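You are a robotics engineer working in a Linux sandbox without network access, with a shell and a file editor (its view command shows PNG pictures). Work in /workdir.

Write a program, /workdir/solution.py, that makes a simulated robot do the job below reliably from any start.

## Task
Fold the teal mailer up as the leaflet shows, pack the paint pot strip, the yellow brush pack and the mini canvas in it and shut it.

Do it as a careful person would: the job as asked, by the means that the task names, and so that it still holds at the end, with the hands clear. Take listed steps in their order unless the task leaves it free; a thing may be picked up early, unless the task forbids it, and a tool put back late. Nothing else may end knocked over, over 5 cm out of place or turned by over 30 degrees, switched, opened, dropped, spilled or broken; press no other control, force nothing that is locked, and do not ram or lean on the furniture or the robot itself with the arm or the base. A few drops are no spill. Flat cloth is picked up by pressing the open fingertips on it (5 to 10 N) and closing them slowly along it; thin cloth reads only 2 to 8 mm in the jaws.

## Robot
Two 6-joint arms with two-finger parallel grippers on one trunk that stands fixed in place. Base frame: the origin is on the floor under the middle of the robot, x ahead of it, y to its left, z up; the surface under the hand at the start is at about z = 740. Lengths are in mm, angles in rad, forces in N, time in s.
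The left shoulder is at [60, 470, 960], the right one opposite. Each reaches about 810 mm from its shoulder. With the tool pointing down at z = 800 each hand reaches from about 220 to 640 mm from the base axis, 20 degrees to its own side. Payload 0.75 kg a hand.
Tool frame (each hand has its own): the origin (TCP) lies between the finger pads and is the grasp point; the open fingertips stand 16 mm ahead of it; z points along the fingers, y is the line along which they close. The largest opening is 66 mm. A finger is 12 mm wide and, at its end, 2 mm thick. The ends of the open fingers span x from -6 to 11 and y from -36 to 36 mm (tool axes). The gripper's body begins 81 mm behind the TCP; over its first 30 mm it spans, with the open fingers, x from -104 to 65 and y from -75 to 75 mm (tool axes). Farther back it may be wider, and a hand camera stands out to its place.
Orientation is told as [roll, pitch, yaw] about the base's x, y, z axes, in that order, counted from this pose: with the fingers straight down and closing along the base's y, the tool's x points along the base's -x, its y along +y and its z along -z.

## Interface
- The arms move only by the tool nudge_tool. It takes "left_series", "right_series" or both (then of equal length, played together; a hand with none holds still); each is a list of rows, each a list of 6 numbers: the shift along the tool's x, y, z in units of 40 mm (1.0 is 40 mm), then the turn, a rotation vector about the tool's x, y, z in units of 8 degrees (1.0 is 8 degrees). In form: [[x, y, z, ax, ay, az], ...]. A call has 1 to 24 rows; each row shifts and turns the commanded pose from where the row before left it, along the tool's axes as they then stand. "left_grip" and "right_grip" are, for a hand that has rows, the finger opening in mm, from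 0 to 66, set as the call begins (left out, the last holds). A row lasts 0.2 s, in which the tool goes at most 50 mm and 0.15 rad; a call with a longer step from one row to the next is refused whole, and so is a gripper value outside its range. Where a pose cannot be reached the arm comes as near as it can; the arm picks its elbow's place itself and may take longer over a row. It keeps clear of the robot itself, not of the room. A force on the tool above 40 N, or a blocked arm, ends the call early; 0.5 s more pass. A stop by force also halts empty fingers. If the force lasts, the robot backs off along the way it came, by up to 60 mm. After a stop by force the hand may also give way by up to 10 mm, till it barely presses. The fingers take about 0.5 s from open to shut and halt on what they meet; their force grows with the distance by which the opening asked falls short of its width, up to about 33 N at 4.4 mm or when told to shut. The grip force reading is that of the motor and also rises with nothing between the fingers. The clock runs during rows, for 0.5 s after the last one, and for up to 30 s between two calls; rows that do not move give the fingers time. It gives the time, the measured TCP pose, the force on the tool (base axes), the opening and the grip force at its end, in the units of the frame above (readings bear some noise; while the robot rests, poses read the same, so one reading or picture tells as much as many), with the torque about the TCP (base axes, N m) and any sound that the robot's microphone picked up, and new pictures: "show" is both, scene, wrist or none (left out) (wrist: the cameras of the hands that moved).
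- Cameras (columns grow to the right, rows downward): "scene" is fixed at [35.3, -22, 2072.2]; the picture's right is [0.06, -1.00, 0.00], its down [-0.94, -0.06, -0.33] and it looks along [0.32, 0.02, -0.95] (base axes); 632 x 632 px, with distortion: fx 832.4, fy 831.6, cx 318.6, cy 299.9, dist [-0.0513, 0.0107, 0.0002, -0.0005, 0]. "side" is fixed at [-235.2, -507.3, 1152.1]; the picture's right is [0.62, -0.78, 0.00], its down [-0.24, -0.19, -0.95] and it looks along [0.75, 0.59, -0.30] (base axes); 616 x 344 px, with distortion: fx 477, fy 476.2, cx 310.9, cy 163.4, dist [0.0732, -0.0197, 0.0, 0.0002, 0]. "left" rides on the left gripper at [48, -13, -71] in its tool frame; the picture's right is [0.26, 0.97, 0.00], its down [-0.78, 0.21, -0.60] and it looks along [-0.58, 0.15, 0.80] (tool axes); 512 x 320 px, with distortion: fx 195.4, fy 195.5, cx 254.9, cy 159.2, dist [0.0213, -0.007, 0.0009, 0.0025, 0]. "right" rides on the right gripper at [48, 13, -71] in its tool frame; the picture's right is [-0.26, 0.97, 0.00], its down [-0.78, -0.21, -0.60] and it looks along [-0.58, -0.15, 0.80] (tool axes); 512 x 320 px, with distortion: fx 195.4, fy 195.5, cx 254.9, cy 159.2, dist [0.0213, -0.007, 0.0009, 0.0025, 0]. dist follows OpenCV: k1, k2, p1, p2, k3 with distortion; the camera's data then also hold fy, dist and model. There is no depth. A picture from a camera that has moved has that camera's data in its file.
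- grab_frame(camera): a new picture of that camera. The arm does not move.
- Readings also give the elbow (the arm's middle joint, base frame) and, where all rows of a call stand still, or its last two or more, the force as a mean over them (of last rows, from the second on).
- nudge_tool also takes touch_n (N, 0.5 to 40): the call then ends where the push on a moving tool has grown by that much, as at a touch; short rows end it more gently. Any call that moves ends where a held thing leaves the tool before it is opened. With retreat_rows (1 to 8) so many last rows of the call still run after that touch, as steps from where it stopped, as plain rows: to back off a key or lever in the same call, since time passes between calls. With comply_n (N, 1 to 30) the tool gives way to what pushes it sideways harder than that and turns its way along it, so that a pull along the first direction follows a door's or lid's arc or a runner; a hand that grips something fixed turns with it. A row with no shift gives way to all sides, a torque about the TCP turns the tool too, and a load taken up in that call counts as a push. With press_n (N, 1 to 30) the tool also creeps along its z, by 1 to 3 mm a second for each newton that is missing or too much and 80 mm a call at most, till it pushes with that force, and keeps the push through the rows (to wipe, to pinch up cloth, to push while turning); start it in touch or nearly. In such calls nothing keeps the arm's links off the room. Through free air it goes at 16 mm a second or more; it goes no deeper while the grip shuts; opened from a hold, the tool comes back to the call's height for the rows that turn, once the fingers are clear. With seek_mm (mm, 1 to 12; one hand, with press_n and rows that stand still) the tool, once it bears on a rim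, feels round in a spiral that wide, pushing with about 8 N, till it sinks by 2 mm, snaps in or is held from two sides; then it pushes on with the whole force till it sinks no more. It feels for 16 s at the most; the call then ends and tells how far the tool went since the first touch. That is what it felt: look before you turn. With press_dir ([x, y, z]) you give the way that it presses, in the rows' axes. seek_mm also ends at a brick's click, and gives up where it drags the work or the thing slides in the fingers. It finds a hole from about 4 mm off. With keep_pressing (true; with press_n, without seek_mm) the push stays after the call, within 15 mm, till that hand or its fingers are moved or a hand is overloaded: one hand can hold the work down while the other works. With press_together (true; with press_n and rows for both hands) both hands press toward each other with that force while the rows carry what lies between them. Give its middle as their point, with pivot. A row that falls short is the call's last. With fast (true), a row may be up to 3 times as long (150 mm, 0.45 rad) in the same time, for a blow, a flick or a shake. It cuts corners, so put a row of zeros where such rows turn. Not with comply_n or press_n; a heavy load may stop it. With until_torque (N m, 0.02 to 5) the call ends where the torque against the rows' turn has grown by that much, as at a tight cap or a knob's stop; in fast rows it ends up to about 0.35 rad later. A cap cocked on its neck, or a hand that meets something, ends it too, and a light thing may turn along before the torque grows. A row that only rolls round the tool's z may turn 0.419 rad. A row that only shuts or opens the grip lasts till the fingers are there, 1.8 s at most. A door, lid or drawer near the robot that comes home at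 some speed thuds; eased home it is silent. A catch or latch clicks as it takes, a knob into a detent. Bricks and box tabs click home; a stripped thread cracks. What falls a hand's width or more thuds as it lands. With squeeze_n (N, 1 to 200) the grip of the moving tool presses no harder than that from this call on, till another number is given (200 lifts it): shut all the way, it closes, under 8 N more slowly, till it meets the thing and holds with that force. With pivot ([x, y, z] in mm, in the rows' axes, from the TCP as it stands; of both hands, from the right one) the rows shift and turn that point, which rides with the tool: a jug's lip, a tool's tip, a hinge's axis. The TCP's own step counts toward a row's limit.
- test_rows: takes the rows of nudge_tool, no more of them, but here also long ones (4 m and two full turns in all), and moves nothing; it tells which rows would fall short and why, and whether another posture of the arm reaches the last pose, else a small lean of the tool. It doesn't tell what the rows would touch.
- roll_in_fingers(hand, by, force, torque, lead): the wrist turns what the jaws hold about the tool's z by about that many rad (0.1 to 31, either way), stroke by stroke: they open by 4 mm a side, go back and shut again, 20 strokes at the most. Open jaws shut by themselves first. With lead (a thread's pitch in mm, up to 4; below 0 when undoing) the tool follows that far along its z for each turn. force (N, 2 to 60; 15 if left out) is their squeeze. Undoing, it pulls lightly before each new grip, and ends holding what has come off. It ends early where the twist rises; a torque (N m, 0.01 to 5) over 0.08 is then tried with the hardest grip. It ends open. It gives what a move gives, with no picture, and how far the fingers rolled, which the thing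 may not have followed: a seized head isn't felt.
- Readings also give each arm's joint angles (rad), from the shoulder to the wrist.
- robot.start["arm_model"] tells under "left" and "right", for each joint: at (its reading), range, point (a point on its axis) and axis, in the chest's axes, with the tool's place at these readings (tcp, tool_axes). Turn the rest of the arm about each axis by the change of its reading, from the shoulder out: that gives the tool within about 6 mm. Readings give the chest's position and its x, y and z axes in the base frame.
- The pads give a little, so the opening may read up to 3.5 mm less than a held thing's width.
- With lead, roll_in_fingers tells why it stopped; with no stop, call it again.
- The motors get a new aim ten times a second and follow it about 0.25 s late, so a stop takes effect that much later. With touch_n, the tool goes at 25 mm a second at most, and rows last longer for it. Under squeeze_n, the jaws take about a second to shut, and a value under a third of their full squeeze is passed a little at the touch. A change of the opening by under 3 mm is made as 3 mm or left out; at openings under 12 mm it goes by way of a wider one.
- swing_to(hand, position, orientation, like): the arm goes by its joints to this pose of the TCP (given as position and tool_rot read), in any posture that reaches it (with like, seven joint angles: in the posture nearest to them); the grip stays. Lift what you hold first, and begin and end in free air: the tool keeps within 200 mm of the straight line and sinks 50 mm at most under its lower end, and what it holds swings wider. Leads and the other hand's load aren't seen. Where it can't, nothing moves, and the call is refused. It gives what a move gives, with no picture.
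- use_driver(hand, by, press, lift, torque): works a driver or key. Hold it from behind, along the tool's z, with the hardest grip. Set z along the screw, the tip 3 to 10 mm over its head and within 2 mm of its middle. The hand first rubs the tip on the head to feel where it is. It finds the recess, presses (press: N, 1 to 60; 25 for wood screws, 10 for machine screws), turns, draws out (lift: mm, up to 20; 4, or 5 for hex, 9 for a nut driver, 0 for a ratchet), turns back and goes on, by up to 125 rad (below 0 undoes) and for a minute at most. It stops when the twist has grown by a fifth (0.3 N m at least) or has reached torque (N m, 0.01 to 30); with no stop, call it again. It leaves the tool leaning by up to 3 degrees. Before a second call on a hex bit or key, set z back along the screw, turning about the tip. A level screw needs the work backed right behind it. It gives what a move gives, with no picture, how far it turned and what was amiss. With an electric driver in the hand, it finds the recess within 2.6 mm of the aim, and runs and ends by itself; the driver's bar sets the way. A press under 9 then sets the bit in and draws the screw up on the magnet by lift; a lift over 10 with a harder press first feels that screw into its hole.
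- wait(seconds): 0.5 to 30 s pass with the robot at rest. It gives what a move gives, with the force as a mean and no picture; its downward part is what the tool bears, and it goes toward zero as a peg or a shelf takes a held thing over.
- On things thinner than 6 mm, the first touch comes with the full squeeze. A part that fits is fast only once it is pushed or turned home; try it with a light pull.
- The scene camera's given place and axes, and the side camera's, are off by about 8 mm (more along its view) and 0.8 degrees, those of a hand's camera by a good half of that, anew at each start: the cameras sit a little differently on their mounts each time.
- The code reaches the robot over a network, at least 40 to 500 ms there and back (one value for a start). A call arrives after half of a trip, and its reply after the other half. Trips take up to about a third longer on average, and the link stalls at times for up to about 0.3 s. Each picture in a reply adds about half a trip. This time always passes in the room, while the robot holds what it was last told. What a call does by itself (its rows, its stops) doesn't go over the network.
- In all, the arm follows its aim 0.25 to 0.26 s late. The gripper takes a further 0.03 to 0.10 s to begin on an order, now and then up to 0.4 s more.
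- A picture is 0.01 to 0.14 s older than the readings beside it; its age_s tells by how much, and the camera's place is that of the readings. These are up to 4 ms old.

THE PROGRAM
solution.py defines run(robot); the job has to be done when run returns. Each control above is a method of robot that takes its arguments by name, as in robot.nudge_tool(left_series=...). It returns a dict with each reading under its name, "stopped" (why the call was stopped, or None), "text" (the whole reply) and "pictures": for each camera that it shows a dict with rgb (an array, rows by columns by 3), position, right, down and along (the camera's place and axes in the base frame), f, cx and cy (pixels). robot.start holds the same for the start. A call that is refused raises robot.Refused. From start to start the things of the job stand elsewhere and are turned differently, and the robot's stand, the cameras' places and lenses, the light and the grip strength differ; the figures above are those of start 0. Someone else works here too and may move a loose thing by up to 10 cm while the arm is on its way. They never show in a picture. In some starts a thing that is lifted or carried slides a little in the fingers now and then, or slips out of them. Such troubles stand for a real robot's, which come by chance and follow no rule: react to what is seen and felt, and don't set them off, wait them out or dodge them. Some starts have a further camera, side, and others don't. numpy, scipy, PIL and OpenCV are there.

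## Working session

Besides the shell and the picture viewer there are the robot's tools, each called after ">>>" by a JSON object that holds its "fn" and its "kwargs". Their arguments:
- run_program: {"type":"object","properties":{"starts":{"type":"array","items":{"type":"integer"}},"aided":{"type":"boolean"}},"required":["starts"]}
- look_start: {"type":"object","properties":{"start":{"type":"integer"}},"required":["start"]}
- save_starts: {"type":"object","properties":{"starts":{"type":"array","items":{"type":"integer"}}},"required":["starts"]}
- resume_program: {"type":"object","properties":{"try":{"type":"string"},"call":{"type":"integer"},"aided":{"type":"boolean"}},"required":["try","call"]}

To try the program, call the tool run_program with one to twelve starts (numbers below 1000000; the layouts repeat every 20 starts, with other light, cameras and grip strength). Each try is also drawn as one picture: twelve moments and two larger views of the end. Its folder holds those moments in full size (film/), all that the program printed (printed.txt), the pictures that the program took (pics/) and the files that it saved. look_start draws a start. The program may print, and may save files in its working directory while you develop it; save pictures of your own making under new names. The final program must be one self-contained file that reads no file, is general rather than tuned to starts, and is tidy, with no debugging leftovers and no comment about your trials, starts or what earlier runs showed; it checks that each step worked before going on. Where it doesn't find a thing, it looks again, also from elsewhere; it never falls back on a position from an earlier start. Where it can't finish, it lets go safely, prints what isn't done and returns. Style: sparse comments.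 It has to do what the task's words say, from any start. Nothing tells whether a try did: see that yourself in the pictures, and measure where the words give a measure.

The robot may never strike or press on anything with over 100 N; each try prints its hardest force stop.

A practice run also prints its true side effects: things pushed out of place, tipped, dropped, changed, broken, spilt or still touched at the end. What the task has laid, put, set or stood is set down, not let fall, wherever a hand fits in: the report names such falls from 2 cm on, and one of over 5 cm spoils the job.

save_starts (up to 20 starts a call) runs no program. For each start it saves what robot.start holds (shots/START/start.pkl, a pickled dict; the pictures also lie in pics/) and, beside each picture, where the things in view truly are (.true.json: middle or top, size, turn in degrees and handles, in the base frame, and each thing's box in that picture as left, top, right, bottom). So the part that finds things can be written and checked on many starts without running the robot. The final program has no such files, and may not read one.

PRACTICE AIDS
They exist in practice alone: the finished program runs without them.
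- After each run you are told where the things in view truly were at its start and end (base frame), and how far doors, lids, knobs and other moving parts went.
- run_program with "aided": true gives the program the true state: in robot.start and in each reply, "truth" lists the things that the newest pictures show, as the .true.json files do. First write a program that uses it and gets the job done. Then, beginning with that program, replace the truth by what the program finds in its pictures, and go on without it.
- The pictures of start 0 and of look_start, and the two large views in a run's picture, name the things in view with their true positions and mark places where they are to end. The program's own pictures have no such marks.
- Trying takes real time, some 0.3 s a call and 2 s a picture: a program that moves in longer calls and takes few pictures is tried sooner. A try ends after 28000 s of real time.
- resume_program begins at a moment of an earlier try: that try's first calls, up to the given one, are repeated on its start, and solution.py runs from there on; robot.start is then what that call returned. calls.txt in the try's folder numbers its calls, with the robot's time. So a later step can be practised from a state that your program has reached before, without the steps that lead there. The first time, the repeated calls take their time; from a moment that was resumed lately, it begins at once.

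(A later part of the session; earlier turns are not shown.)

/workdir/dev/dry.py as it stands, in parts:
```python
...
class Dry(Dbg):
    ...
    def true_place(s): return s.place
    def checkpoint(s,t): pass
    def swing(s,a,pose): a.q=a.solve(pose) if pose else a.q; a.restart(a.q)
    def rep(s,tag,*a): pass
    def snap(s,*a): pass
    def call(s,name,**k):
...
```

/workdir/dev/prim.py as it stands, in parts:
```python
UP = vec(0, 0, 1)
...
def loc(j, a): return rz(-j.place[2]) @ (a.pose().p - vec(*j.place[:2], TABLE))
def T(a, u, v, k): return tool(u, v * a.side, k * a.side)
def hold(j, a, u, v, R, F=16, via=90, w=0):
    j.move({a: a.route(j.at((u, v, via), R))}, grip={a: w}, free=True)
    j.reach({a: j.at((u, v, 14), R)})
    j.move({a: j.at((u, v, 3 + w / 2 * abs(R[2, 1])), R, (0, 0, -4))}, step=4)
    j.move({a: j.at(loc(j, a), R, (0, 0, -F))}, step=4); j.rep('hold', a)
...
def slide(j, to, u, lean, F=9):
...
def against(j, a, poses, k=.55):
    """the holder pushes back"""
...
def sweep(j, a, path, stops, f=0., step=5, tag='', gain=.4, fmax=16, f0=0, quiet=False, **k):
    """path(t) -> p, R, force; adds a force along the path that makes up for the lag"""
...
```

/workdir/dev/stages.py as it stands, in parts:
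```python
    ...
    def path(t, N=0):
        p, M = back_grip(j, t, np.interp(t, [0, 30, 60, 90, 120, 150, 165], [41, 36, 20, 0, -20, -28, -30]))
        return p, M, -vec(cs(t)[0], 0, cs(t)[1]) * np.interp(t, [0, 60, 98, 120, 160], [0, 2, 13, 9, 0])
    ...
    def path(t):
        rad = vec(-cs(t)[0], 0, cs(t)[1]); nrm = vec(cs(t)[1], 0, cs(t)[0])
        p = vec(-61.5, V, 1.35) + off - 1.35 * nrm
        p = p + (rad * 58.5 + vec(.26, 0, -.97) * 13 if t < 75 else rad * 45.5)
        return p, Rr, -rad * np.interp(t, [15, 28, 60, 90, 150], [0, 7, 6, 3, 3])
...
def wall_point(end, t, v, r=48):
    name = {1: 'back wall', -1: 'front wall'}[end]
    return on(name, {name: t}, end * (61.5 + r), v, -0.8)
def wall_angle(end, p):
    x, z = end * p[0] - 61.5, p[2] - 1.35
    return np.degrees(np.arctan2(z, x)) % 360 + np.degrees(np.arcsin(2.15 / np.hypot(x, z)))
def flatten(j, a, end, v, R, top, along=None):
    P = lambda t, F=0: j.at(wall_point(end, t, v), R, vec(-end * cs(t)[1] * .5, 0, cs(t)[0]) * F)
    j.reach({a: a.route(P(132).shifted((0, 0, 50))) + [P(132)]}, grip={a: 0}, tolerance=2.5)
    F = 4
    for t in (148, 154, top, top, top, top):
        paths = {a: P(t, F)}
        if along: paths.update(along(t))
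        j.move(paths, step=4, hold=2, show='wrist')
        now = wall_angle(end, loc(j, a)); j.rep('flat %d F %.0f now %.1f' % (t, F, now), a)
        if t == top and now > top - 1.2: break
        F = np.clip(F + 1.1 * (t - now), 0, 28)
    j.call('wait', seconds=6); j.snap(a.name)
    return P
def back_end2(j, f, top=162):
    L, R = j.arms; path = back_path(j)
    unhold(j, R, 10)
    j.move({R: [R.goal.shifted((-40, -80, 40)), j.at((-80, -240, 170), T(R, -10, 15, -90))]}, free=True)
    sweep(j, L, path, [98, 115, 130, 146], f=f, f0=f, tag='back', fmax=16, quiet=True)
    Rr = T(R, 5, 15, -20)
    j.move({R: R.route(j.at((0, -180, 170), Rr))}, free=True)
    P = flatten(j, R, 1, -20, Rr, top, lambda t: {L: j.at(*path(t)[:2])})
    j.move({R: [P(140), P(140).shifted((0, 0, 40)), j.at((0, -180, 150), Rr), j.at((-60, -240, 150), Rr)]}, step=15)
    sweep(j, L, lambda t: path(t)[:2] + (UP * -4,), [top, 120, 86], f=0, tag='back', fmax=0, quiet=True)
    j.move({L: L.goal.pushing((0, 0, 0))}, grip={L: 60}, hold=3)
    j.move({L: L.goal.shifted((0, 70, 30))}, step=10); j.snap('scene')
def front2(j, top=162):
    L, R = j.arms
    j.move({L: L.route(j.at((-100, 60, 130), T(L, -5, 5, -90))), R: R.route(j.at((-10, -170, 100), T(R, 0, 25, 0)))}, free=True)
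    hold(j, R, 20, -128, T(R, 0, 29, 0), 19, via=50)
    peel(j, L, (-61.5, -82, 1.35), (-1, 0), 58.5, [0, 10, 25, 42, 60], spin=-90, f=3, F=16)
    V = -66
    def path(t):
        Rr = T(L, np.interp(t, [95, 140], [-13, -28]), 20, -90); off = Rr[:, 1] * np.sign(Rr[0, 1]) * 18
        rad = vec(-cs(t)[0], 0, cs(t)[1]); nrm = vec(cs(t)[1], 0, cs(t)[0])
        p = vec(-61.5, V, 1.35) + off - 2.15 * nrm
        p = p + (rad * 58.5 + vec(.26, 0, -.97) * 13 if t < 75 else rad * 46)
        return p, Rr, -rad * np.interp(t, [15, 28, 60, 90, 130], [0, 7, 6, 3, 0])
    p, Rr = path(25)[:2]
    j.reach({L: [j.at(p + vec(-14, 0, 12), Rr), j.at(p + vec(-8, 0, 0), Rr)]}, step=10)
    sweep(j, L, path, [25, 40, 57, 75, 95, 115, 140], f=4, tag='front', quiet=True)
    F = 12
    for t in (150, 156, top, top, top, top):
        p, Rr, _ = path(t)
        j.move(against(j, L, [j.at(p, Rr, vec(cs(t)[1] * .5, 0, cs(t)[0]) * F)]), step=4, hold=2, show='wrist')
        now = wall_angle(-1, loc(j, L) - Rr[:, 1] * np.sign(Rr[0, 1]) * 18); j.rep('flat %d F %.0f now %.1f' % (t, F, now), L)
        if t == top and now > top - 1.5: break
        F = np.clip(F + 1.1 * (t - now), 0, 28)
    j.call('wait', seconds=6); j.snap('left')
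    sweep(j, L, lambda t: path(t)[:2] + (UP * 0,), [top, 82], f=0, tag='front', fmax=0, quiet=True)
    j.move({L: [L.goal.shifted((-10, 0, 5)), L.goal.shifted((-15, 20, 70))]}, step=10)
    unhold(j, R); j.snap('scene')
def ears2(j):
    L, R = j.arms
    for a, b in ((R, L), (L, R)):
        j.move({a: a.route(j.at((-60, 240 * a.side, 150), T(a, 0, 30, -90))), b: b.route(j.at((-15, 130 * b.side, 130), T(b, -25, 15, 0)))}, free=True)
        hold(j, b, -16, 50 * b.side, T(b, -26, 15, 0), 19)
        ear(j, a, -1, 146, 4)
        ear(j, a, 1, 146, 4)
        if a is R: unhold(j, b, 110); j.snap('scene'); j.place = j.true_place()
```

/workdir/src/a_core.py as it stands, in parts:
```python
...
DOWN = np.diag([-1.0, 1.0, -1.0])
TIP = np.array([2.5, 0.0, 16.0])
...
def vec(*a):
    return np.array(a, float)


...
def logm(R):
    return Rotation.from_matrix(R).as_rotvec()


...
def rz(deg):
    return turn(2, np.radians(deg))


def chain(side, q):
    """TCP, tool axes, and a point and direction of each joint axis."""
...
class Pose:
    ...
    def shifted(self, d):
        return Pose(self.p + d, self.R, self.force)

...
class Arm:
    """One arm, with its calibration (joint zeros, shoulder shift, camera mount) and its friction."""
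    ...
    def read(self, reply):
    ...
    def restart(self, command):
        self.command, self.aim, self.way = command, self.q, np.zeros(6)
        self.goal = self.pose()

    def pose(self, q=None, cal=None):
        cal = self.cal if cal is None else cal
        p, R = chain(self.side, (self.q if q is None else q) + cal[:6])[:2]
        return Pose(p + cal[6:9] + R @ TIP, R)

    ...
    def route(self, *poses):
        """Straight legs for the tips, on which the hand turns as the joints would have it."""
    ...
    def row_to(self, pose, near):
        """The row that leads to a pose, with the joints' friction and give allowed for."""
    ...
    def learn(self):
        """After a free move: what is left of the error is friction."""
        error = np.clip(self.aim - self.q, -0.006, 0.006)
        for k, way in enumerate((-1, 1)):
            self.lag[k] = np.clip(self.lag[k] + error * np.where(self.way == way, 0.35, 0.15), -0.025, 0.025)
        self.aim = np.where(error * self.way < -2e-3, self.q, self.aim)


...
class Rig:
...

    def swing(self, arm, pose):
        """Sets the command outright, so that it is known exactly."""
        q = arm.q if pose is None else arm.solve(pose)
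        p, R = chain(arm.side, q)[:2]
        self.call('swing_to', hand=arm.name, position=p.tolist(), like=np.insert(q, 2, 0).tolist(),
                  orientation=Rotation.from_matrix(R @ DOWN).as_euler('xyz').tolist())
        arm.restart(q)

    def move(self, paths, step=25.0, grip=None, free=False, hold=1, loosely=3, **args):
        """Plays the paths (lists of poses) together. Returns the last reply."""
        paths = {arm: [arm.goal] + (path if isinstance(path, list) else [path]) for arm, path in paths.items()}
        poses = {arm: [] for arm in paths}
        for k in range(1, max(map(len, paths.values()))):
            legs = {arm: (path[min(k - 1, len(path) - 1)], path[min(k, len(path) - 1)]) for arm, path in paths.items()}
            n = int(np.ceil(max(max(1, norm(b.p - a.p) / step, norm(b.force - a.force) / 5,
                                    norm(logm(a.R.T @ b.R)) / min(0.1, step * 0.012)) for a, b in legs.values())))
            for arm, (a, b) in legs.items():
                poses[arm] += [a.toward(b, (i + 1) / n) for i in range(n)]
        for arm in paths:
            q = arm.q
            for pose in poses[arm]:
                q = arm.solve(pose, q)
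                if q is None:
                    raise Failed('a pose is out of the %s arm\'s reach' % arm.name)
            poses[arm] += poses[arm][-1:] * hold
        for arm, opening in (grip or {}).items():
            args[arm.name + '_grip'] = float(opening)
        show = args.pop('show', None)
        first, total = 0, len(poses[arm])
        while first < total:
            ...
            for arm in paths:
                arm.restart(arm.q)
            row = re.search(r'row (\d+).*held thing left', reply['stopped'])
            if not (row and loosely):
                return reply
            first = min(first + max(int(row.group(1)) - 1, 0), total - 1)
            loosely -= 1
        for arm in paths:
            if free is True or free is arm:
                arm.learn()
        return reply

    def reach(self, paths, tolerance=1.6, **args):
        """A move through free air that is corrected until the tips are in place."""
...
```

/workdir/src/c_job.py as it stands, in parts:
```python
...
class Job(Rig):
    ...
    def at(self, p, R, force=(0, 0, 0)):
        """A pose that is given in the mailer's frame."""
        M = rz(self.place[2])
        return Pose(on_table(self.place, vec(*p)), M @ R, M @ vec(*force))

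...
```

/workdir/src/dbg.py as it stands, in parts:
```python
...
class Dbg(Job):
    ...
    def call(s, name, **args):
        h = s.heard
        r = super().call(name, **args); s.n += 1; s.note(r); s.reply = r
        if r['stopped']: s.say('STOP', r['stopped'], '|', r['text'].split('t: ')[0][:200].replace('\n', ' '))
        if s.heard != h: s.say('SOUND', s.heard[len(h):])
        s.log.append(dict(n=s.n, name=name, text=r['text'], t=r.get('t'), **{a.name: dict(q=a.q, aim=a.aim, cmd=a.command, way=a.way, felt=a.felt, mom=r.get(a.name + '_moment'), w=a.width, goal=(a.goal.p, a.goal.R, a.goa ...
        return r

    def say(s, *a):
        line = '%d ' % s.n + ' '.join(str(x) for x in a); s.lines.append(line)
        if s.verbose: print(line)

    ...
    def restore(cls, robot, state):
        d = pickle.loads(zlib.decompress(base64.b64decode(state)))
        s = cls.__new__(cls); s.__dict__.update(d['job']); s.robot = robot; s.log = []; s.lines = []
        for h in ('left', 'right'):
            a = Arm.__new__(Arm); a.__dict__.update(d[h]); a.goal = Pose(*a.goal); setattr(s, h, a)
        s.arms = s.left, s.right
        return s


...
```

>>> {"fn": "resume_program", "kwargs": {"try": "027_start16", "call": 97, "aided": true}}

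```text
start 16: the program ran to its end; ended at 451 s after 114 calls; force stops 1, the hardest at 40 N; side effects: kit box front is still touched; picture: runs/046_start16/film.png
truly, at the start (base frame, mm): teal mailer middle [350.0, -20.0, 741.0], turned -93.0 degrees; paint pot strip middle [442.0, 382.0, 749.0], turned 10.0 degrees; teal mailer inside top [354.0, -20.0, 743.0], turned -93.0 degrees; yellow brush pack middle [593.0, -249.0, 748.0], turned 50.0 degrees; mini canvas middle [454.0, -358.0, 748.0], turned 92.0 degrees; teal mailer left wall top middle [360.0, 146.0, 741.0], turned to 0.0 degrees (shut 90.0, open 0.0); teal mailer left inner wall middle [362.0, 178.0, 741.0], turned to 0.0 degrees (shut 90.0, open 0.0); teal mailer left outer wall middle [358.0, 113.0, 741.0], turned to 0.0 degrees (shut 90.0, open 0.0); teal mailer left back ear middle [447.0, 102.0, 741.0], turned to 0.0 degrees (shut 90.0, open 0.0); teal mailer left front ear middle [268.0, 112.0, 741.0], turned to -0.0 degrees (shut 90.0, open 0.0); teal mailer left lid wing middle [538.0, 83.0, 741.0], turned to 0.0 degrees (shut 90.0, open 0.0); teal mailer back wall middle [441.0, -25.0, 741.0], turned to -0.0 degrees (shut 90.0, open 0.0); teal mailer right wall top middle [341.0, -185.0, 741.0], turned to 0.0 degrees (shut 90.0, open 0.0); teal mailer right inner wall middle [339.0, -218.0, 741.0], turned to 0.0 degrees (shut 90.0, open 0.0); teal mailer right outer wall middle [343.0, -153.0, 741.0], turned to 0.0 degrees (shut 90.0, open 0.0); teal mailer right back ear middle [433.0, -152.0, 741.0], turned to 0.0 degrees (shut 90.0, open 0.0)
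truly, at the end (base frame, mm): teal mailer middle [413.0, 21.0, 742.0], turned -71.0 degrees; paint pot strip middle [442.0, 382.0, 749.0], turned 10.0 degrees; teal mailer inside top [417.0, 22.0, 743.0], turned -71.0 degrees; yellow brush pack middle [593.0, -249.0, 748.0], turned 50.0 degrees; mini canvas middle [454.0, -358.0, 748.0], turned 92.0 degrees; teal mailer front wall middle [362.0, 3.0, 770.0], turned to 105.1 degrees (shut 90.0, open 0.0); teal mailer right outer wall middle [457.0, -104.0, 742.0], turned to 0.1 degrees (shut 90.0, open 0.0); teal mailer back wall middle [475.0, 43.0, 771.0], turned to 83.0 degrees (shut 90.0, open 0.0); teal mailer right front ear middle [397.0, -119.0, 771.0], turned to -16.9 degrees (shut 90.0, open 0.0); teal mailer right back ear middle [532.0, -64.0, 767.0], turned to -44.0 degrees (shut 90.0, open 0.0); teal mailer right wall top middle [468.0, -135.0, 742.0], turned to 1.0 degrees (shut 90.0, open 0.0); teal mailer lid middle [485.0, 46.0, 860.0], turned to 0.0 degrees (shut 90.0, open 0.0); teal mailer right lid wing middle [523.0, -61.0, 861.0], turned to 0.3 degrees (shut 90.0, open 0.0); teal mailer right inner wall middle [479.0, -166.0, 742.0], turned to 0.1 degrees (shut 90.0, open 0.0); teal mailer left inner wall middle [347.0, 208.0, 742.0], turned to 0.1 degrees (shut 90.0, open 0.0); teal mailer left front ear middle [305.0, 110.0, 774.0], turned to -42.4 degrees (shut 90.0, open 0.0)
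truly, parts that move: teal mailer left wall top turns from 90 (shut) to 0 (open) degrees: 0 at the start, -0.2 to 0 on the way, -0.1 at the end; teal mailer left inner wall turns from 90 (shut) to 0 (open) degrees: 0 at the start, 0 to 0.2 on the way, 0.1 at the end; teal mailer left outer wall turns from 90 (shut) to 0 (open) degrees: 0 at the start, 0 to 2.2 on the way, 0.2 at the end; teal mailer left back ear turns from 90 (shut) to 0 (open) degrees: 0 at the start, -78.7 to 0.1 on the way, -44.2 at the end; teal mailer left front ear turns from 90 (shut) to 0 (open) degrees: -0 at the start, -76.9 to 1.3 on the way, -42.4 at the end; teal mailer left lid wing turns from 90 (shut) to 0 (open) degrees: 0 at the start, -27.7 to 6.1 on the way, 4.5 at the end; teal mailer back wall turns from 90 (shut) to 0 (open) degrees: -0 at the start, -0 to 162.3 on the way, 83 at the end; teal mailer right wall top turns from 90 (shut) to 0 (open) degrees: 0 at the start, -0.2 to 1.2 on the way, 1 at the end
2
159 flat 162 F 28 now 150.1 L [ -9.2 -68.   33. ] e[-6.7 -3.5  7.1] F[-11  11  32] w35 | box [ 6. -1. -1.] t0 z0 bw=86 fw=151 lfe=-36 rbe=-44 rfe=-36
160 flat 162 F 28 now 153.1 L [ -8.  -68.   31.1] e[-5.5 -3.5  5.2] F[-9  8 28] w34 | box [ 6. -1. -1.] t0 z0 bw=86 fw=155 lfe=-50 rbe=-44 rfe=-50
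161 flat 162 F 28 now 157.9 L [ -6.9 -67.9  27.6] e[-4.4 -3.4  1.8] F[-5  3 24] w34 | box [ 6. -1. -1.] t0 z0 bw=86 fw=160 lfe=-69 rbe=-44 rfe=-69
163 snap box [ 7. -1. -1.] t0 z0 bw=86 fw=162 lfe=-77 rbe=-44 rfe=-77
164 front 82 f 0.0 lag -4.7 L [-50.1 -71.6  63.1] e[ 2.4 -6.3 12.5] F[ 4 -7 -3] w33 | box [15. -2. -3.] t0 z0 bw=86 fw=97 lfe=-43 rbe=-44 rfe=-43
168 snap box [15. -2. -3.] t0 z0 bw=86 fw=97 lfe=-43 rbe=-44 rfe=-43
168 checkpoint front
176 hold L [-6.7 52.   8.9] e[ -3.2  11.  -20.2] F[ 2 -1  5] w0 | box [-24.3   5.7   2. ] t0 z0 bw=85 fw=136 lbe=-44 lfe=-43 rbe=-44
185 right front ear 146 f 0.6 lag 0.8 R [-30.5 -65.7  29.4] e[2.5 1.6 3.5] F[ 2  2 -4] w0 | box [-1.6 10.9 22. ] t0 z0 bw=83 fw=108 lbe=-44 lfe=-42 rfe=-8
187 snap box [-1.6 10.9 22. ] t0 z0 bw=83 fw=104 lbe=-44 lfe=-42 rfe=-8
188 back 68 f 0.0 lag -3.0 R [ -21.6 -118.3   30.6] e[1.9 2.4 4.7] F[ 2  2 -4] w0 | box [-0.6 11.  23. ] t0 z0 bw=83 fw=97 lbe=-44 lfe=-42 rfe=-8
196 right back ear 146 f 0.0 lag -2.9 R [ 37.1 -65.8  27.7] e[3.  0.9 1.8] F[-3 -3  2] w0 | box [-3.7 13.8 22. ] t0 z0 bw=83 fw=94 lbe=-44 lfe=-42 rbe=-44 rfe=-17
198 snap box [-3.7 13.8 22. ] t0 z0 bw=83 fw=94 lbe=-44 lfe=-42 rbe=-44 rfe=-17
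199 back 68 f 0.0 lag 0.0 R [  27.2 -119.3   27.4] e[3.5 1.9 1.6] F[-3 -2  2] w0 | box [-3.7 13.8 22. ] t0 z0 bw=83 fw=91 lbe=-44 lfe=-42 rbe=-44 rfe=-17
203 snap box [-2.7 12.9 22. ] t0 z0 bw=83 fw=91 rbe=-44 rfe=-17
211 hold R [ -0.2 -52.   23. ] e[ 1.4 -0.1 -3.6] F[ 2  2 19] w0 | box [-0.9  0.3  0. ] t0 z1 bw=83 fw=105 lfe=-42 rbe=-44 rfe=-17
211 Traceback (most recent call last):
  File "solution.py", line 679, in run
    experiment(j)
    ~~~~~~~~~~^^^
  File "solution.py", line 929, in experiment
    ears2(j)
    ~~~~~^^^
  File "solution.py", line 917, in ears2
    ear(j, a, -1, 146, 4)
    ~~~^^^^^^^^^^^^^^^^^^
  File "solution.py", line 764, in ear
    j.reach({a: a.route(j.at(p - R[:, 2] * 60 + UP * 30, R)) + [j.at(p, R)]}, grip={a: 0}, tolerance=3)
                ~~~~~~~^^^^^^^^^^^^^^^^^^^^^^^^^^^^^^^^^^^^^
  File "solution.py", line 169, in route
    raise Failed('a pose is out of the %s arm\'s reach' % self.name)
<run_path>.Failed: a pose is out of the left arm's reach
```

```bash
cd /workdir && sed -n 9,32p runs/046_start16/lines.txt | cut -c1-260; python3 - <<'EOF'
import pickle,numpy as np
np.set_printoptions(precision=2,suppress=True,linewidth=200)
L=pickle.load(open('runs/046_start16/log.pkl','rb'))
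for e in L:
    if 150<=e['n']<=177: a=e['left']; print(e['n'],e['name'][:5],np.degrees(a['cmd']-a['q']),np.degrees(a['aim']-a['q']),a['felt'])
EOF
```

```text
119 snap box [-7.  4. -3.] t0 z0 lbe=-44
119 checkpoint back
128 slid L [-15.2 189.9   5. ] e[-2.6 -1.8 -0. ] F[-8  3 12] w0 | R [ -11.3 -193.     3.9] e[-0.3 -0.2  0.5] F[-8 -3 11] w0 | box [-10.8  -3.6   0.5] t0 z1 lbe=-44 lfe=1 rbe=-44
130 up box [-9.8 -3.5  0.5] t0 z0 lbe=-44 rbe=-44
136 hold R [  18.7 -129.     4.4] e[ 0.1 -0.1 -0. ] F[ 1  0 24] w0 | box [-0.  1.  0.] t0 z0 bw=86 lfe=1 rbe=-44
143 in L [-101.1  -81.6    6.4] e[1.2 0.4 0.4] F[-12   7  14] w38 | box [-0.  1.  0.] t0 z0 bw=86 lfe=1 rbe=-44
147 peel 60 f 10.2 lag 0.5 L [-72.6 -82.5  57.3] e[-0.7 -0.9  0.2] F[-12  11   9] w38 | box [2. 1. 0.] t1 z3 bw=86 fw=59 lfe=1 rbe=-44 row=1
148 off box [2. 1. 0.] t0 z0 bw=86 fw=28 lfe=1 rbe=-44
155 front 140 f 8.9 lag 1.8 L [-15.2 -65.1  40. ] e[-3.5 -0.6 -0.9] F[-7  4 12] w37 | box [ 4.  2. -1.] t0 z0 bw=86 fw=139 lfe=-3 rbe=-44 rfe=-4
156 flat 150 F 12 now 143.0 L [-12.8 -67.2  37. ] e[-6.  -2.7  2.5] F[-10  15  21] w35 | box [ 5. -0. -1.] t0 z0 bw=86 fw=144 lfe=-14 rbe=-44 rfe=-14
157 flat 156 F 20 now 146.4 L [-11.5 -67.   34.9] e[-7.  -2.5  4.6] F[-10   9  28] w35 | box [ 5. -0. -1.] t0 z0 bw=86 fw=148 lfe=-25 rbe=-44 rfe=-25
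158 STOP stopped in row 4 (left hand): the force on the tool passed its limit at 40 N (the readings are from after the stop); the commanded pose is now the measured one | 
158 flat 162 F 28 now 147.0 L [-10.2 -67.6  35.2] e[0. 0. 0.] F[-11  13  36] w36 | box [ 6. -0. -1.] t0 z0 bw=86 fw=148 lfe=-32 rbe=-44 rfe=-32
159 flat 162 F 28 now 150.1 L [ -9.2 -68.   33. ] e[-6.7 -3.5  7.1] F[-11  11  32] w35 | box [ 6. -1. -1.] t0 z0 bw=86 fw=151 lfe=-36 rbe=-44 rfe=-36
160 flat 162 F 28 now 153.1 L [ -8.  -68.   31.1] e[-5.5 -3.5  5.2] F[-9  8 28] w34 | box [ 6. -1. -1.] t0 z0 bw=86 fw=155 lfe=-50 rbe=-44 rfe=-50
161 flat 162 F 28 now 157.9 L [ -6.9 -67.9  27.6] e[-4.4 -3.4  1.8] F[-5  3 24] w34 | box [ 6. -1. -1.] t0 z0 bw=86 fw=160 lfe=-69 rbe=-44 rfe=-69
163 snap box [ 7. -1. -1.] t0 z0 bw=86 fw=162 lfe=-77 rbe=-44 rfe=-77
164 front 82 f 0.0 lag -4.7 L [-50.1 -71.6  63.1] e[ 2.4 -6.3 12.5] F[ 4 -7 -3] w33 | box [15. -2. -3.] t0 z0 bw=86 fw=97 lfe=-43 rbe=-44 rfe=-43
168 snap box [15. -2. -3.] t0 z0 bw=86 fw=97 lfe=-43 rbe=-44 rfe=-43
168 checkpoint front
176 hold L [-6.7 52.   8.9] e[ -3.2  11.  -20.2] F[ 2 -1  5] w0 | box [-24.3   5.7   2. ] t0 z0 bw=85 fw=136 lbe=-44 lfe=-43 rbe=-44
185 right front ear 146 f 0.6 lag 0.8 R [-30.5 -65.7  29.4] e[2.5 1.6 3.5] F[ 2  2 -4] w0 | box [-1.6 10.9 22. ] t0 z0 bw=83 fw=108 lbe=-44 lfe=-42 rfe=-8
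187 snap box [-1.6 10.9 22. ] t0 z0 bw=83 fw=104 lbe=-44 lfe=-42 rfe=-8
188 back 68 f 0.0 lag -3.0 R [ -21.6 -118.3   30.6] e[1.9 2.4 4.7] F[ 2  2 -4] w0 | box [-0.6 11.  23. ] t0 z0 bw=83 fw=97 lbe=-44 lfe=-42 rfe=-8
150 nudge [-1.41 -2.19 -1.32 -0.19 -0.1   0.36] [-1.15 -0.28 -0.19 -0.3  -0.17  0.62] [-2.6  0.7 -2.9]
151 nudge [-1.58 -0.55 -1.67 -0.24  0.47 -0.05] [-1.32 -0.23 -0.53 -0.35  0.4   0.2 ] [-5.3  4.3 -0.3]
152 nudge [-1.49 -2.21 -1.6  -0.23 -0.33 -0.07] [-1.23 -0.27 -0.45 -0.35 -0.41  0.19] [-4.3  2.4 -4.6]
153 nudge [-1.94 -0.57 -1.29 -0.93 -0.58  0.5 ] [-1.68 -0.24 -0.13 -1.04 -0.65  0.75] [-9.3  8.7  1.7]
154 nudge [-1.2  -0.36 -0.59 -1.17 -0.19  0.73] [-1.56 -0.02 -0.2  -1.09 -0.05  0.35] [-3.9  1.8  3.5]
155 nudge [-1.21  0.3  -0.13 -0.57 -0.51  0.51] [-1.57  0.64  0.25 -0.43 -0.41  0.13] [-7.1  3.9 11.8]
156 nudge [-0.95  1.21 -0.23  0.08 -0.73  0.09] [-1.31  1.55  0.92  0.01 -0.63  0.35] [-10.1   14.98  20.85]
157 nudge [-1.76  2.71  0.47  0.24  0.03  0.07] [-1.5   3.05  0.85  0.17  0.13  0.33] [-9.8   9.21 28.2 ]
158 nudge [-1.98  4.41  1.09  0.65 -0.04  0.5 ] [-1.72  4.75  1.47  0.58  0.06  0.12] [-11.08  12.49  36.06]
159 nudge [-2.11  4.12  1.45  0.46  0.58 -0.05] [-1.85  4.47  1.83  0.39  0.51 -0.42] [-11.03  10.83  31.54]
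160 nudge [-1.86  3.81  1.8  -0.53  0.65  0.72] [-1.6   4.16  2.18 -0.61  0.57  0.34] [-8.89  7.95 28.4 ]
161 nudge [-1.71  3.37  1.91 -0.43  1.09  0.6 ] [-1.45  3.71  2.29 -0.5   1.01  0.23] [-5.22  2.74 24.43]
162 wait [-1.63  3.22  1.99 -0.34  1.22  0.42] [-1.37  3.56  2.37 -0.42  1.15  0.05] [-4.37  0.17 22.7 ]
163 grab_ [-1.63  3.22  1.99 -0.34  1.22  0.42] [-1.37  3.56  2.37 -0.42  1.15  0.05] [-4.37  0.17 22.7 ]
164 nudge [ 0.31 -1.24  0.45 -0.15 -0.21  0.48] [-0.05  0.72  0.83 -0.11 -0.08  0.11] [ 4.1 -7.  -2.6]
165 nudge [-0.36 -1.2   0.39 -0.32 -0.18  0.26] [-0.1   0.64  0.8  -0.44 -0.25  0.51] [ 1.4 -4.8 -1.8]
166 nudge [-0.31 -1.13  0.29 -0.47 -0.08  0.33] [-0.05  0.71  0.7  -0.58 -0.15  0.58] [ 1.3 -4.8 -1.8]
167 nudge [-0.28 -1.1   0.31 -0.49 -0.12  0.37] [-0.02  0.74  0.72 -0.6  -0.19  0.62] [ 1.5 -4.5 -2.5]
168 grab_ [-0.28 -1.1   0.31 -0.49 -0.12  0.37] [-0.02  0.74  0.72 -0.6  -0.19  0.62] [ 1.5 -4.5 -2.5]
169 nudge [-0.12 -0.84  0.25 -1.4   0.2   1.69] [ 0.14  0.62  0.62 -1.33  0.35  1.32] [ 3.9 -3.1 -0.9]
170 nudge [ 0.38  0.73 -0.98 -1.02  0.52  0.8 ] [-0.01  0.92  0.09 -0.8   0.39  0.31] [-2.3  4.3  0.9]
171 nudge [ 0.47  0.97  0.18 -1.24 -0.28  1.71] [ 0.09  1.06  1.16 -0.92 -0.37  1.11] [-0.9  5.1 10.2]
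172 nudge [0.58 1.03 0.87 0.15 0.45 0.23] [ 0.17  1.    0.99  0.59  0.47 -0.49] [ 2.5  0.6 11. ]
173 nudge [ 0.61  1.22  1.05 -0.66  0.51  0.75] [ 0.13  1.07  1.05 -0.65  0.25  0.91] [ 2.  -0.7  9.8]
174 nudge [ 0.62  1.36  1.05 -0.06  0.75  0.66] [0.11 1.08 0.93 0.31 0.4  0.01] [ 2.9 -2.3 10.2]
175 nudge [ 1.13  3.08  1.35 -0.11  0.9   1.17] [0.58 2.69 1.1  0.15 0.71 0.51] [ 3.3  2.4 22.7]
176 nudge [ 0.26  0.71  0.74 -0.49  0.18  0.05] [ 0.4   0.32  1.47 -0.41 -0.28  0.08] [ 2.2 -0.6  5.3]
177 nudge [ 0.26  0.7   0.62 -0.42  0.29  0.1 ] [ 0.39  0.32  1.35 -0.34 -0.16  0.13] [ 1.5 -1.3  4.1]
```

```bash
cd /workdir && python3 - <<'EOF'
s=open('src/a_core.py').read()
a=s.index('    def swing(self'); b=s.index('    def move(self')
s=s[:a]+'''    def swing(self, arm, pose):
        """Sets the command outright, so that it is known exactly."""
        arm.goal = pose
        arm.row_to(pose, arm.q)
        p, R = chain(arm.side, arm.command)[:2]
        try:
            self.call('swing_to', hand=arm.name, position=p.tolist(), like=np.insert(arm.command, 2, 0).tolist(),
                      orientation=Rotation.from_matrix(R @ DOWN).as_euler('xyz').tolist())
            arm.lost = False
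        except self.robot.Refused:
            arm.restart(arm.q)

'''+s[b:]
s=s.replace("""        self.command, self.aim, self.way = command, self.q, np.zeros(6)
""","""        self.command, self.aim, self.way, self.lost = command, self.q, np.zeros(6), True
""")
s=s.replace("""            for arm in paths:
                arm.restart(arm.q)
            row =""","""            for arm in paths:
                arm.restart(arm.q)
                self.swing(arm, arm.pose())
            row =""")
s=s.replace("""            if free is True or free is arm:
                arm.learn()""","""            if free is True or free is arm:
                self.swing(arm, arm.goal) if arm.lost else arm.learn()""")
open('src/a_core.py','w').write(s)
s=open('src/dbg.py').read()
s=s.replace("a = Arm.__new__(Arm); a.__dict__.update(d[h])","a = Arm.__new__(Arm); a.lost = False; a.__dict__.update(d[h])")
s=s.replace("        r = super().call(name, **args);","        try: r = super().call(name, **args)\n        except s.robot.Refused as e: s.say('REFUSED', name, e); raise\n       ")
open('src/dbg.py','w').write(s)
s=open('dev/stages.py').read()
a=s.index('def flatten'); b=s.index('def back_end2')
s=s[:a]+'''def bear(j, a, end, P, top, off=lambda: 0, along=None):
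    now = 140
    for k in range(9):
        t = min(top, now + 9)
        paths = against(j, a, [P(t, np.clip(8 + 5 * (top - now), 0, 17 if k else 12))])
        if along: paths.update(along(t))
        j.move(paths, step=4, hold=4 if k == 0 else 10 if now < top - 6 else 3, show='wrist')
        now = wall_angle(end, loc(j, a) - off()); j.rep('flat %d now %.1f' % (t, now), a)
        if now > top - 1.2: break
    j.move({a: P(top, 8)}, hold=0)
    j.call('wait', seconds=6); j.snap(a.name)
def flatten(j, a, end, v, R, top, along=None):
    P = lambda t, F=0: j.at(wall_point(end, t, v), R, UP * -F)
    j.reach({a: a.route(P(132).shifted((0, 0, 50))) + [P(132)]}, grip={a: 0}, tolerance=2.5)
    bear(j, a, end, P, top, along=along)
    return P
'''+s[b:]
a=s.index("    F = 12\n    for t in (150"); b=s.index("    sweep(j, L, lambda t: path(t)[:2] + (UP * 0,), [top, 82]")
s=s[:a]+"""    bear(j, L, -1, lambda t, F: j.at(*path(t)[:2], UP * -F), top, lambda: path(150)[1][:, 1] * np.sign(path(150)[1][0, 1]) * 18)
"""+s[b:]
s=s.replace("def front2(j, top=162)","def front2(j, top=159)")
s=s.replace("j.at((-15, 130 * b.side, 130), T(b, -25, 15, 0))","j.at((-25, 110 * b.side, 130), T(b, -18, 15, 90))").replace("hold(j, b, -16, 50 * b.side, T(b, -26, 15, 0), 19)","hold(j, b, -3, 45 * b.side, T(b, -18, 15, 90), 19)")
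open('dev/stages.py','w').write(s)
EOF
cat > dev/x27.py <<'EOF'
def experiment(j):
    L, R = j.arms
    j.mute = ('left lid wing', 'right lid wing', 'tuck flap', 'right wall top', 'left wall top', 'lid', 'left outer wall')
    j.move({L: L.route(L.goal.shifted((-40, 40, 40)), j.at((-15, 220, 130), T(L, 0, 3, -90)))}, free=True)
    slide(j, (418, 15, 0), -10, 0)
    front2(j)
    j.place = j.true_place()
    j.checkpoint('front')
    ears2(j)
    j.snap('scene'); j.place = j.true_place()
    j.checkpoint('ears')
EOF
sed -i 's/^    def swing(s,a,pose).*/    def swing(s,a,pose): a.q=a.solve(pose) if pose else a.q; a.restart(a.q); a.lost=False/' dev/dry.py
grep -n "try: r" -A3 src/dbg.py
dev/mk x27 && python3 dev/dry.py "[(312,5,-8)]" "{'back wall':90}" | awk '{k=$2 $3; if(k!=p)print; p=k}' | grep -v "R.wrist/right lid wing 1[0-2] $";  dev/mk x27 runs/046_start16/state_back.txt
```

```text
22:        try: r = super().call(name, **args)
23-        except s.robot.Refused as e: s.say('REFUSED', name, e); raise
24-        s.n += 1; s.note(r); s.reply = r
25-        if r['stopped']: s.say('STOP', r['stopped'], '|', r['text'].split('t: ')[0][:200].replace('\n', ' '))
44 ear 771   right J5min 47 jump 10 elbow 121 J46 163
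45 sweep 742   right J5min 47 jump 2 elbow 121 J46 163
71 ear 771   left J5min 49 jump 9 elbow 123 J46 165
72 sweep 742   left J5min 50 jump 2 elbow 124 J46 165
done (312, 5, -8) 88
```

>>> {"fn": "resume_program", "kwargs": {"try": "046_start16", "call": 119, "aided": true}}

```text
start 16: the program ran to its end; ended at 477 s after 96 calls; force stops 0; side effects: kit box is still touched; picture: runs/047_start16/film.png
truly, at the start (base frame, mm): teal mailer middle [350.0, -20.0, 741.0], turned -93.0 degrees; paint pot strip middle [442.0, 382.0, 749.0], turned 10.0 degrees; teal mailer inside top [354.0, -20.0, 743.0], turned -93.0 degrees; yellow brush pack middle [593.0, -249.0, 748.0], turned 50.0 degrees; mini canvas middle [454.0, -358.0, 748.0], turned 92.0 degrees; teal mailer left wall top middle [360.0, 146.0, 741.0], turned to 0.0 degrees (shut 90.0, open 0.0); teal mailer left inner wall middle [362.0, 178.0, 741.0], turned to 0.0 degrees (shut 90.0, open 0.0); teal mailer left outer wall middle [358.0, 113.0, 741.0], turned to 0.0 degrees (shut 90.0, open 0.0); teal mailer left back ear middle [447.0, 102.0, 741.0], turned to 0.0 degrees (shut 90.0, open 0.0); teal mailer left front ear middle [268.0, 112.0, 741.0], turned to -0.0 degrees (shut 90.0, open 0.0); teal mailer left lid wing middle [538.0, 83.0, 741.0], turned to 0.0 degrees (shut 90.0, open 0.0); teal mailer back wall middle [441.0, -25.0, 741.0], turned to -0.0 degrees (shut 90.0, open 0.0); teal mailer right wall top middle [341.0, -185.0, 741.0], turned to 0.0 degrees (shut 90.0, open 0.0); teal mailer right inner wall middle [339.0, -218.0, 741.0], turned to 0.0 degrees (shut 90.0, open 0.0); teal mailer right outer wall middle [343.0, -153.0, 741.0], turned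 to 0.0 degrees (shut 90.0, open 0.0); teal mailer right back ear middle [433.0, -152.0, 741.0], turned to 0.0 degrees (shut 90.0, open 0.0)
truly, at the end (base frame, mm): teal mailer middle [408.0, 14.0, 741.0], turned -92.0 degrees; paint pot strip middle [442.0, 382.0, 749.0], turned 10.0 degrees; teal mailer inside top [412.0, 14.0, 743.0], turned -92.0 degrees; yellow brush pack middle [593.0, -249.0, 748.0], turned 50.0 degrees; mini canvas middle [454.0, -358.0, 748.0], turned 92.0 degrees; teal mailer right back ear middle [439.0, -90.0, 770.0], turned to 84.1 degrees (shut 90.0, open 0.0); teal mailer left inner wall middle [416.0, 213.0, 742.0], turned to 0.1 degrees (shut 90.0, open 0.0); teal mailer left wall top middle [414.0, 180.0, 742.0], turned to -0.1 degrees (shut 90.0, open 0.0); teal mailer right outer wall middle [402.0, -118.0, 741.0], turned to 0.0 degrees (shut 90.0, open 0.0); teal mailer back wall middle [470.0, 12.0, 771.0], turned to 88.6 degrees (shut 90.0, open 0.0); teal mailer left outer wall middle [413.0, 147.0, 742.0], turned to 0.2 degrees (shut 90.0, open 0.0); teal mailer front wall middle [317.0, 18.0, 742.0], turned to 0.6 degrees (shut 90.0, open 0.0); teal mailer left back ear middle [447.0, 116.0, 770.0], turned to 82.8 degrees (shut 90.0, open 0.0); teal mailer left lid wing middle [474.0, 126.0, 862.0], turned to 4.5 degrees (shut 90.0, open 0.0); teal mailer right front ear middle [313.0, -109.0, 742.0], turned to 0.4 degrees (shut 90.0, open 0.0); teal mailer right wall top middle [401.0, -151.0, 742.0], turned to 1.1 degrees (shut 90.0, open 0.0)
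truly, parts that move: teal mailer left wall top turns from 90 (shut) to 0 (open) degrees: 0 at the start, -0.2 to 0 on the way, -0.1 at the end; teal mailer left inner wall turns from 90 (shut) to 0 (open) degrees: 0 at the start, 0 to 0.2 on the way, 0.1 at the end; teal mailer left outer wall turns from 90 (shut) to 0 (open) degrees: 0 at the start, 0 to 2.2 on the way, 0.2 at the end; teal mailer left back ear turns from 90 (shut) to 0 (open) degrees: 0 at the start, -78.7 to 142.4 on the way, 82.8 at the end; teal mailer left front ear turns from 90 (shut) to 0 (open) degrees: -0 at the start, -0 to 1.3 on the way, 0.9 at the end; teal mailer left lid wing turns from 90 (shut) to 0 (open) degrees: 0 at the start, -27.7 to 6.1 on the way, 4.5 at the end; teal mailer back wall turns from 90 (shut) to 0 (open) degrees: -0 at the start, -0 to 162.3 on the way, 88.6 at the end; teal mailer right wall top turns from 90 (shut) to 0 (open) degrees: 0 at the start, -0.2 to 1.5 on the way, 1.1 at the end
] e[-3.4  1.7 -0.1] F[-14  10  14] w38 | box [-0.  1.  0.] t0 z0 bw=86 lfe=1 rbe=-44
140 peel 60 f 0.0 lag -1.0 L [-65.3 -67.5  39.6] e[ 11.1  12.8 -17.4] F[-4 10  0] w36 | box [ 1.  2. -1.] t0 z0 bw=86 lfe=1 rbe=-44
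141 off box [ 2.  2. -1.] t0 z0 bw=86 lfe=1 rbe=-44
148 front 140 f 0.2 lag -2.4 L [ -9.8 -62.   39.5] e[ 1.9  2.5 -1.4] F[ 1 -1  2] w36 | box [ 1.  2. -1.] t0 z0 bw=86 rbe=-44
149 flat 149 now 172.3 L [-13.9 -55.   16.1] e[ -6.6   9.5 -19.1] F[-2  1  6] w36 | box [ 1.  2. -1.] t0 z0 bw=86 lfe=1 rbe=-44
152 snap box [ 2.  2. -1.] t0 z0 bw=86 lfe=1 rbe=-44
153 front 82 f 0.0 lag 0.5 L [-52.8 -65.   49.7] e[-0.4  0.3 -0.8] F[ 4 -6 -3] w36 | box [ 2.  2. -1.] t0 z0 bw=86 lfe=1 rbe=-44
157 snap box [ 2.  2. -1.] t0 z0 bw=86 rbe=-44
157 checkpoint front
164 hold L [-2.4 45.8  6.3] e[-0.3  0.  -0.2] F[ 0 -3 20] w0 | box [ 1. -2.  0.] t0 z0 bw=86 lbe=-44 lfe=1
170 right front ear 146 f 1.0 lag -1.3 R [-35.2 -67.9  23.4] e[-2.2 -0.6 -2.5] F[ 3  2 -3] w0 | box [ 1. -2.  0.] t0 z0 bw=86 lbe=-44 lfe=1 rbe=-44
172 snap box [ 1. -1.  0.] t0 z0 bw=86 lbe=-44 lfe=1 rbe=-44
173 back 68 f 0.0 lag 0.9 R [ -25.1 -120.9   23.1] e[-1.6 -0.2 -2.7] F[ 3  1 -3] w0 | box [ 1. -1.  0.] t0 z0 bw=86 lbe=-44 lfe=1 rbe=-44
180 right back ear 146 f 2.8 lag 0.4 R [ 34.2 -67.5  27.4] e[ 0.2 -0.9  1.5] F[-5 -4  3] w0 | box [-1. -0. -1.] t0 z0 bw=82 fw=1 lbe=-44 lfe=1 rbe=144
182 snap box [-1. -0. -1.] t0 z0 bw=82 fw=1 lbe=-44 lfe=1 rbe=145
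183 back 68 f 0.0 lag 0.1 R [  22.  -122.4   25.2] e[-1.7 -1.1 -0.6] F[-4 -1  2] w0 | box [-1. -0. -1.] t0 z0 bw=83 fw=1 lbe=-44 lfe=1 rbe=84
187 snap box [-1. -1. -1.] t0 z0 bw=83 rbe=84
194 hold R [ -2.6 -44.9   5. ] e[ 0.4 -0.4  0.1] F[ 1 -1 21] w0 | box [0.9 2.  0. ] t0 z0 bw=83 fw=1 rbe=84
200 left front ear 146 f 0.4 lag -1.6 L [-35.   67.1  25.8] e[-2.  -0.2 -0. ] F[ 4 -2 -4] w0 | box [0.9 2.  0. ] t0 z0 bw=83 fw=1 lbe=-44 lfe=1 rbe=84
202 snap box [0.9 2.  0. ] t0 z0 bw=83 fw=1 lbe=-44 lfe=1 rbe=84
203 back 68 f 0.0 lag 0.5 L [-24.2 120.9  26. ] e[-0.7  0.2  0.1] F[ 2 -2 -3] w0 | box [0.9 2.  0. ] t0 z0 bw=83 fw=1 lbe=-44 lfe=1 rbe=84
210 left back ear 146 f 2.4 lag 1.5 L [31.8 66.3 26.9] e[-2.3 -0.3  1.1] F[-4  3  2] w0 | box [0.9 2.  0. ] t0 z0 bw=89 fw=1 lbe=142 rbe=84
212 snap box [1. 1. 0.] t0 z0 bw=89 fw=1 lbe=142 rbe=84
213 back 68 f 0.0 lag 0.5 L [ 22.2 122.7  24.7] e[-1.5  1.5 -1.2] F[-5  1  2] w0 | box [1. 1. 0.] t0 z0 bw=89 fw=1 lbe=83 lfe=1 rbe=84
215 snap box [1. 1. 0.] t0 z0 bw=89 fw=1 lbe=83 rbe=84
215 checkpoint ears
```

```bash
cd /workdir && head -5 runs/047_start16/lines.txt | cut -c1-260; grep -h " in L \[-\(9\|10\)[0-9]\.[0-9] *-[78]" -A1 runs/*/lines.txt | cut -c1-170; python3 - <<'EOF'
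import pickle,numpy as np
exec(open('src/a_core.py').read())
np.set_printoptions(precision=1,suppress=True,linewidth=200)
for r,a0,a1 in (('047',133,140),('046',140,147)):
  L=pickle.load(open('runs/%s_start16/log.pkl'%r,'rb'))
  for e in L:
    if a0<=e['n']<=a1:
        a=e['left']; p,R=chain(1,a['q']+a['cal'][:6])[:2]; p=p+a['cal'][6:9]+R@TIP; pl=e['place']; M=rz(-pl[2])
        print(r,e['n'],M@(p-vec(pl[0],pl[1],740)),M@(a['goal'][0]-vec(pl[0],pl[1],740)),M@a['goal'][2],a['felt'],np.degrees(logm(a['goal'][1].T@R)),a['w'])
EOF
```

```text
125 slid L [-14.1 192.2   5.2] e[-1.1 -0.4  0.4] F[-7  2 11] w0 | R [ -15.6 -190.     3.9] e[-2.5  2.   0.3] F[-8 -4 13] w0 | box [-11.8  -1.5   0.5] t0 z1 lbe=-44 lfe=1 rbe=-44
127 up box [-10.8  -1.5   0.5] t0 z0 lbe=-44 lfe=1 rbe=-44
132 hold R [  20.3 -128.9    4.7] e[-0.  -0.2  0. ] F[ 2  2 19] w0 | box [-0.  1.  0.] t0 z0 bw=86 lfe=1 rbe=-44
136 in L [-105.7  -80.3    6.3] e[-3.4  1.7 -0.1] F[-14  10  14] w38 | box [-0.  1.  0.] t0 z0 bw=86 lfe=1 rbe=-44
140 peel 60 f 0.0 lag -1.0 L [-65.3 -67.5  39.6] e[ 11.1  12.8 -17.4] F[-4 10  0] w36 | box [ 1.  2. -1.] t0 z0 bw=86 lfe=1 rbe=-44
140 in L [-100.8  -80.9    6.5] e[1.5 1.1 0.3] F[-10   0  12] w38 | box [0. 0. 0.] t0 z1 bw=71
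141 peel 10 f 3.0 lag 2.6 L [-99.7 -81.4  14. ] e[ 0.2 -0.5 -2.7] F[-8 -2 -5] w39 | box [0. 0. 0.] t0 z1 bw=71 fw=8
--
129 in L [-100.5  -81.1    6.3] e[ 1.8  0.9 -0. ] F[-9 -1 15] w38 | box [1. 0. 0.] t0 z0 bw=78 fw=1 lfe=1 rbe=-7
133 peel 60 f 9.3 lag -2.7 L [-66.9 -81.2  54.8] e[ 4.3 -0.2 -2.2] F[-11   8   3] w37 | box [3.  0.1 0. ] t0 z0 bw=78 fw=64 lfe=1 rbe=-7
--
143 in L [-101.1  -81.6    6.4] e[1.2 0.4 0.4] F[-12   7  14] w38 | box [-0.  1.  0.] t0 z0 bw=86 lfe=1 rbe=-44
147 peel 60 f 10.2 lag 0.5 L [-72.6 -82.5  57.3] e[-0.7 -0.9  0.2] F[-12  11   9] w38 | box [2. 1. 0.] t1 z3 bw=86 fw=59 lfe=1 rbe=-44 row=1
--
136 in L [-105.7  -80.3    6.3] e[-3.4  1.7 -0.1] F[-14  10  14] w38 | box [-0.  1.  0.] t0 z0 bw=86 lfe=1 rbe=-44
140 peel 60 f 0.0 lag -1.0 L [-65.3 -67.5  39.6] e[ 11.1  12.8 -17.4] F[-4 10  0] w36 | box [ 1.  2. -1.] t0 z0 bw=86 lfe=1 rbe=-44
047 133 [-109.9  -81.4   63.8] [-109.3  -82.    64.5] [0. 0. 0.] [-3.1  9.4 -0.4] [ 0.2 -0.1  0.4] 35.9
047 134 [-109.3  -79.8   12.5] [-109.3  -82.    12.5] [0. 0. 0.] [0.4 0.7 1.5] [-0.1  0.3  0. ] 35.9
047 135 [-109.4  -78.9    6.3] [-108.3  -82.     4.5] [ 0.  0. -3.] [-5.5 13.9 10.9] [-0.   0.5  0. ] 36.4
047 136 [-105.7  -80.3    6.3] [-102.3  -82.     6.3] [ 16.   -4.3 -10. ] [-13.9  10.1  14.1] [0.3 0.5 0.9] 38.2
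047 137 [-100.6  -79.9   15.2] [-104.8  -80.3   16.4] [16.3 -4.4  0.2] [-7.7 -0.1 -5.7] [-0.3 -0.2 -0.1] 38.0
047 138 [-98.8 -78.9  22.3] [-100.2  -80.3   31. ] [15.8 -4.4 -3.9] [-6.  -6.5 -6.4] [-0.2  0.   0.1] 38.2
047 139 [-51.4 -60.3  38.1] [-90.7 -80.3  45.4] [14.4 -4.4 -5.8] [-3.3  7.2  0.7] [-1.   0.9 -3.3] 35.9
047 140 [-65.3 -67.5  39.6] [-76.5 -80.3  56.9] [  6.2  -2.2 -10.7] [-4.2 10.1  0.3] [ 0.3  1.8 -0.9] 35.9
046 140 [-109.2  -83.8   14.7] [-109.3  -82.    12.5] [0. 0. 0.] [  3.7 -11.   -1.9] [-0.1 -0.6  0.3] 35.9
046 141 [-110.5  -80.6   10.3] [-109.3  -82.    12.5] [0. 0. 0.] [-3.4  9.7  0.5] [ 0.1  0.2 -0. ] 35.9
046 142 [-110.3  -80.6    6.1] [-108.3  -82.     4.5] [ 0.  0. -3.] [-5.9 15.2 11.5] [0.3 0.4 0.2] 36.4
046 143 [-101.1  -81.6    6.4] [-102.3  -82.     6.1] [ 16.   -4.4 -10. ] [-11.8   6.9  13.6] [ 0.  -0.1  0.4] 37.7
046 144 [-100.3  -82.    12.4] [-100.2  -81.6   16.6] [16.3 -4.5  0.2] [-8.2 -6.8 -4.4] [-0.1 -0.   0.3] 39.0
046 145 [-98.2 -81.9  23.9] [-95.6 -81.6  31.2] [16.3 -4.7 -2.9] [-9.   0.3 -5. ] [0.2 0.  0.4] 38.5
046 146 [-93.2 -81.8  35.5] [-86.1 -81.6  45.6] [15.2 -4.8 -4.9] [-14.4  11.4   0.4] [0.5 0.3 0.9] 38.5
046 147 [-72.6 -82.5  57.3] [-71.8 -81.6  57.1] [15.1 -5.5 -5.6] [-12.4  10.7   8.6] [ 0.  -0.3  0.1] 38.0
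```

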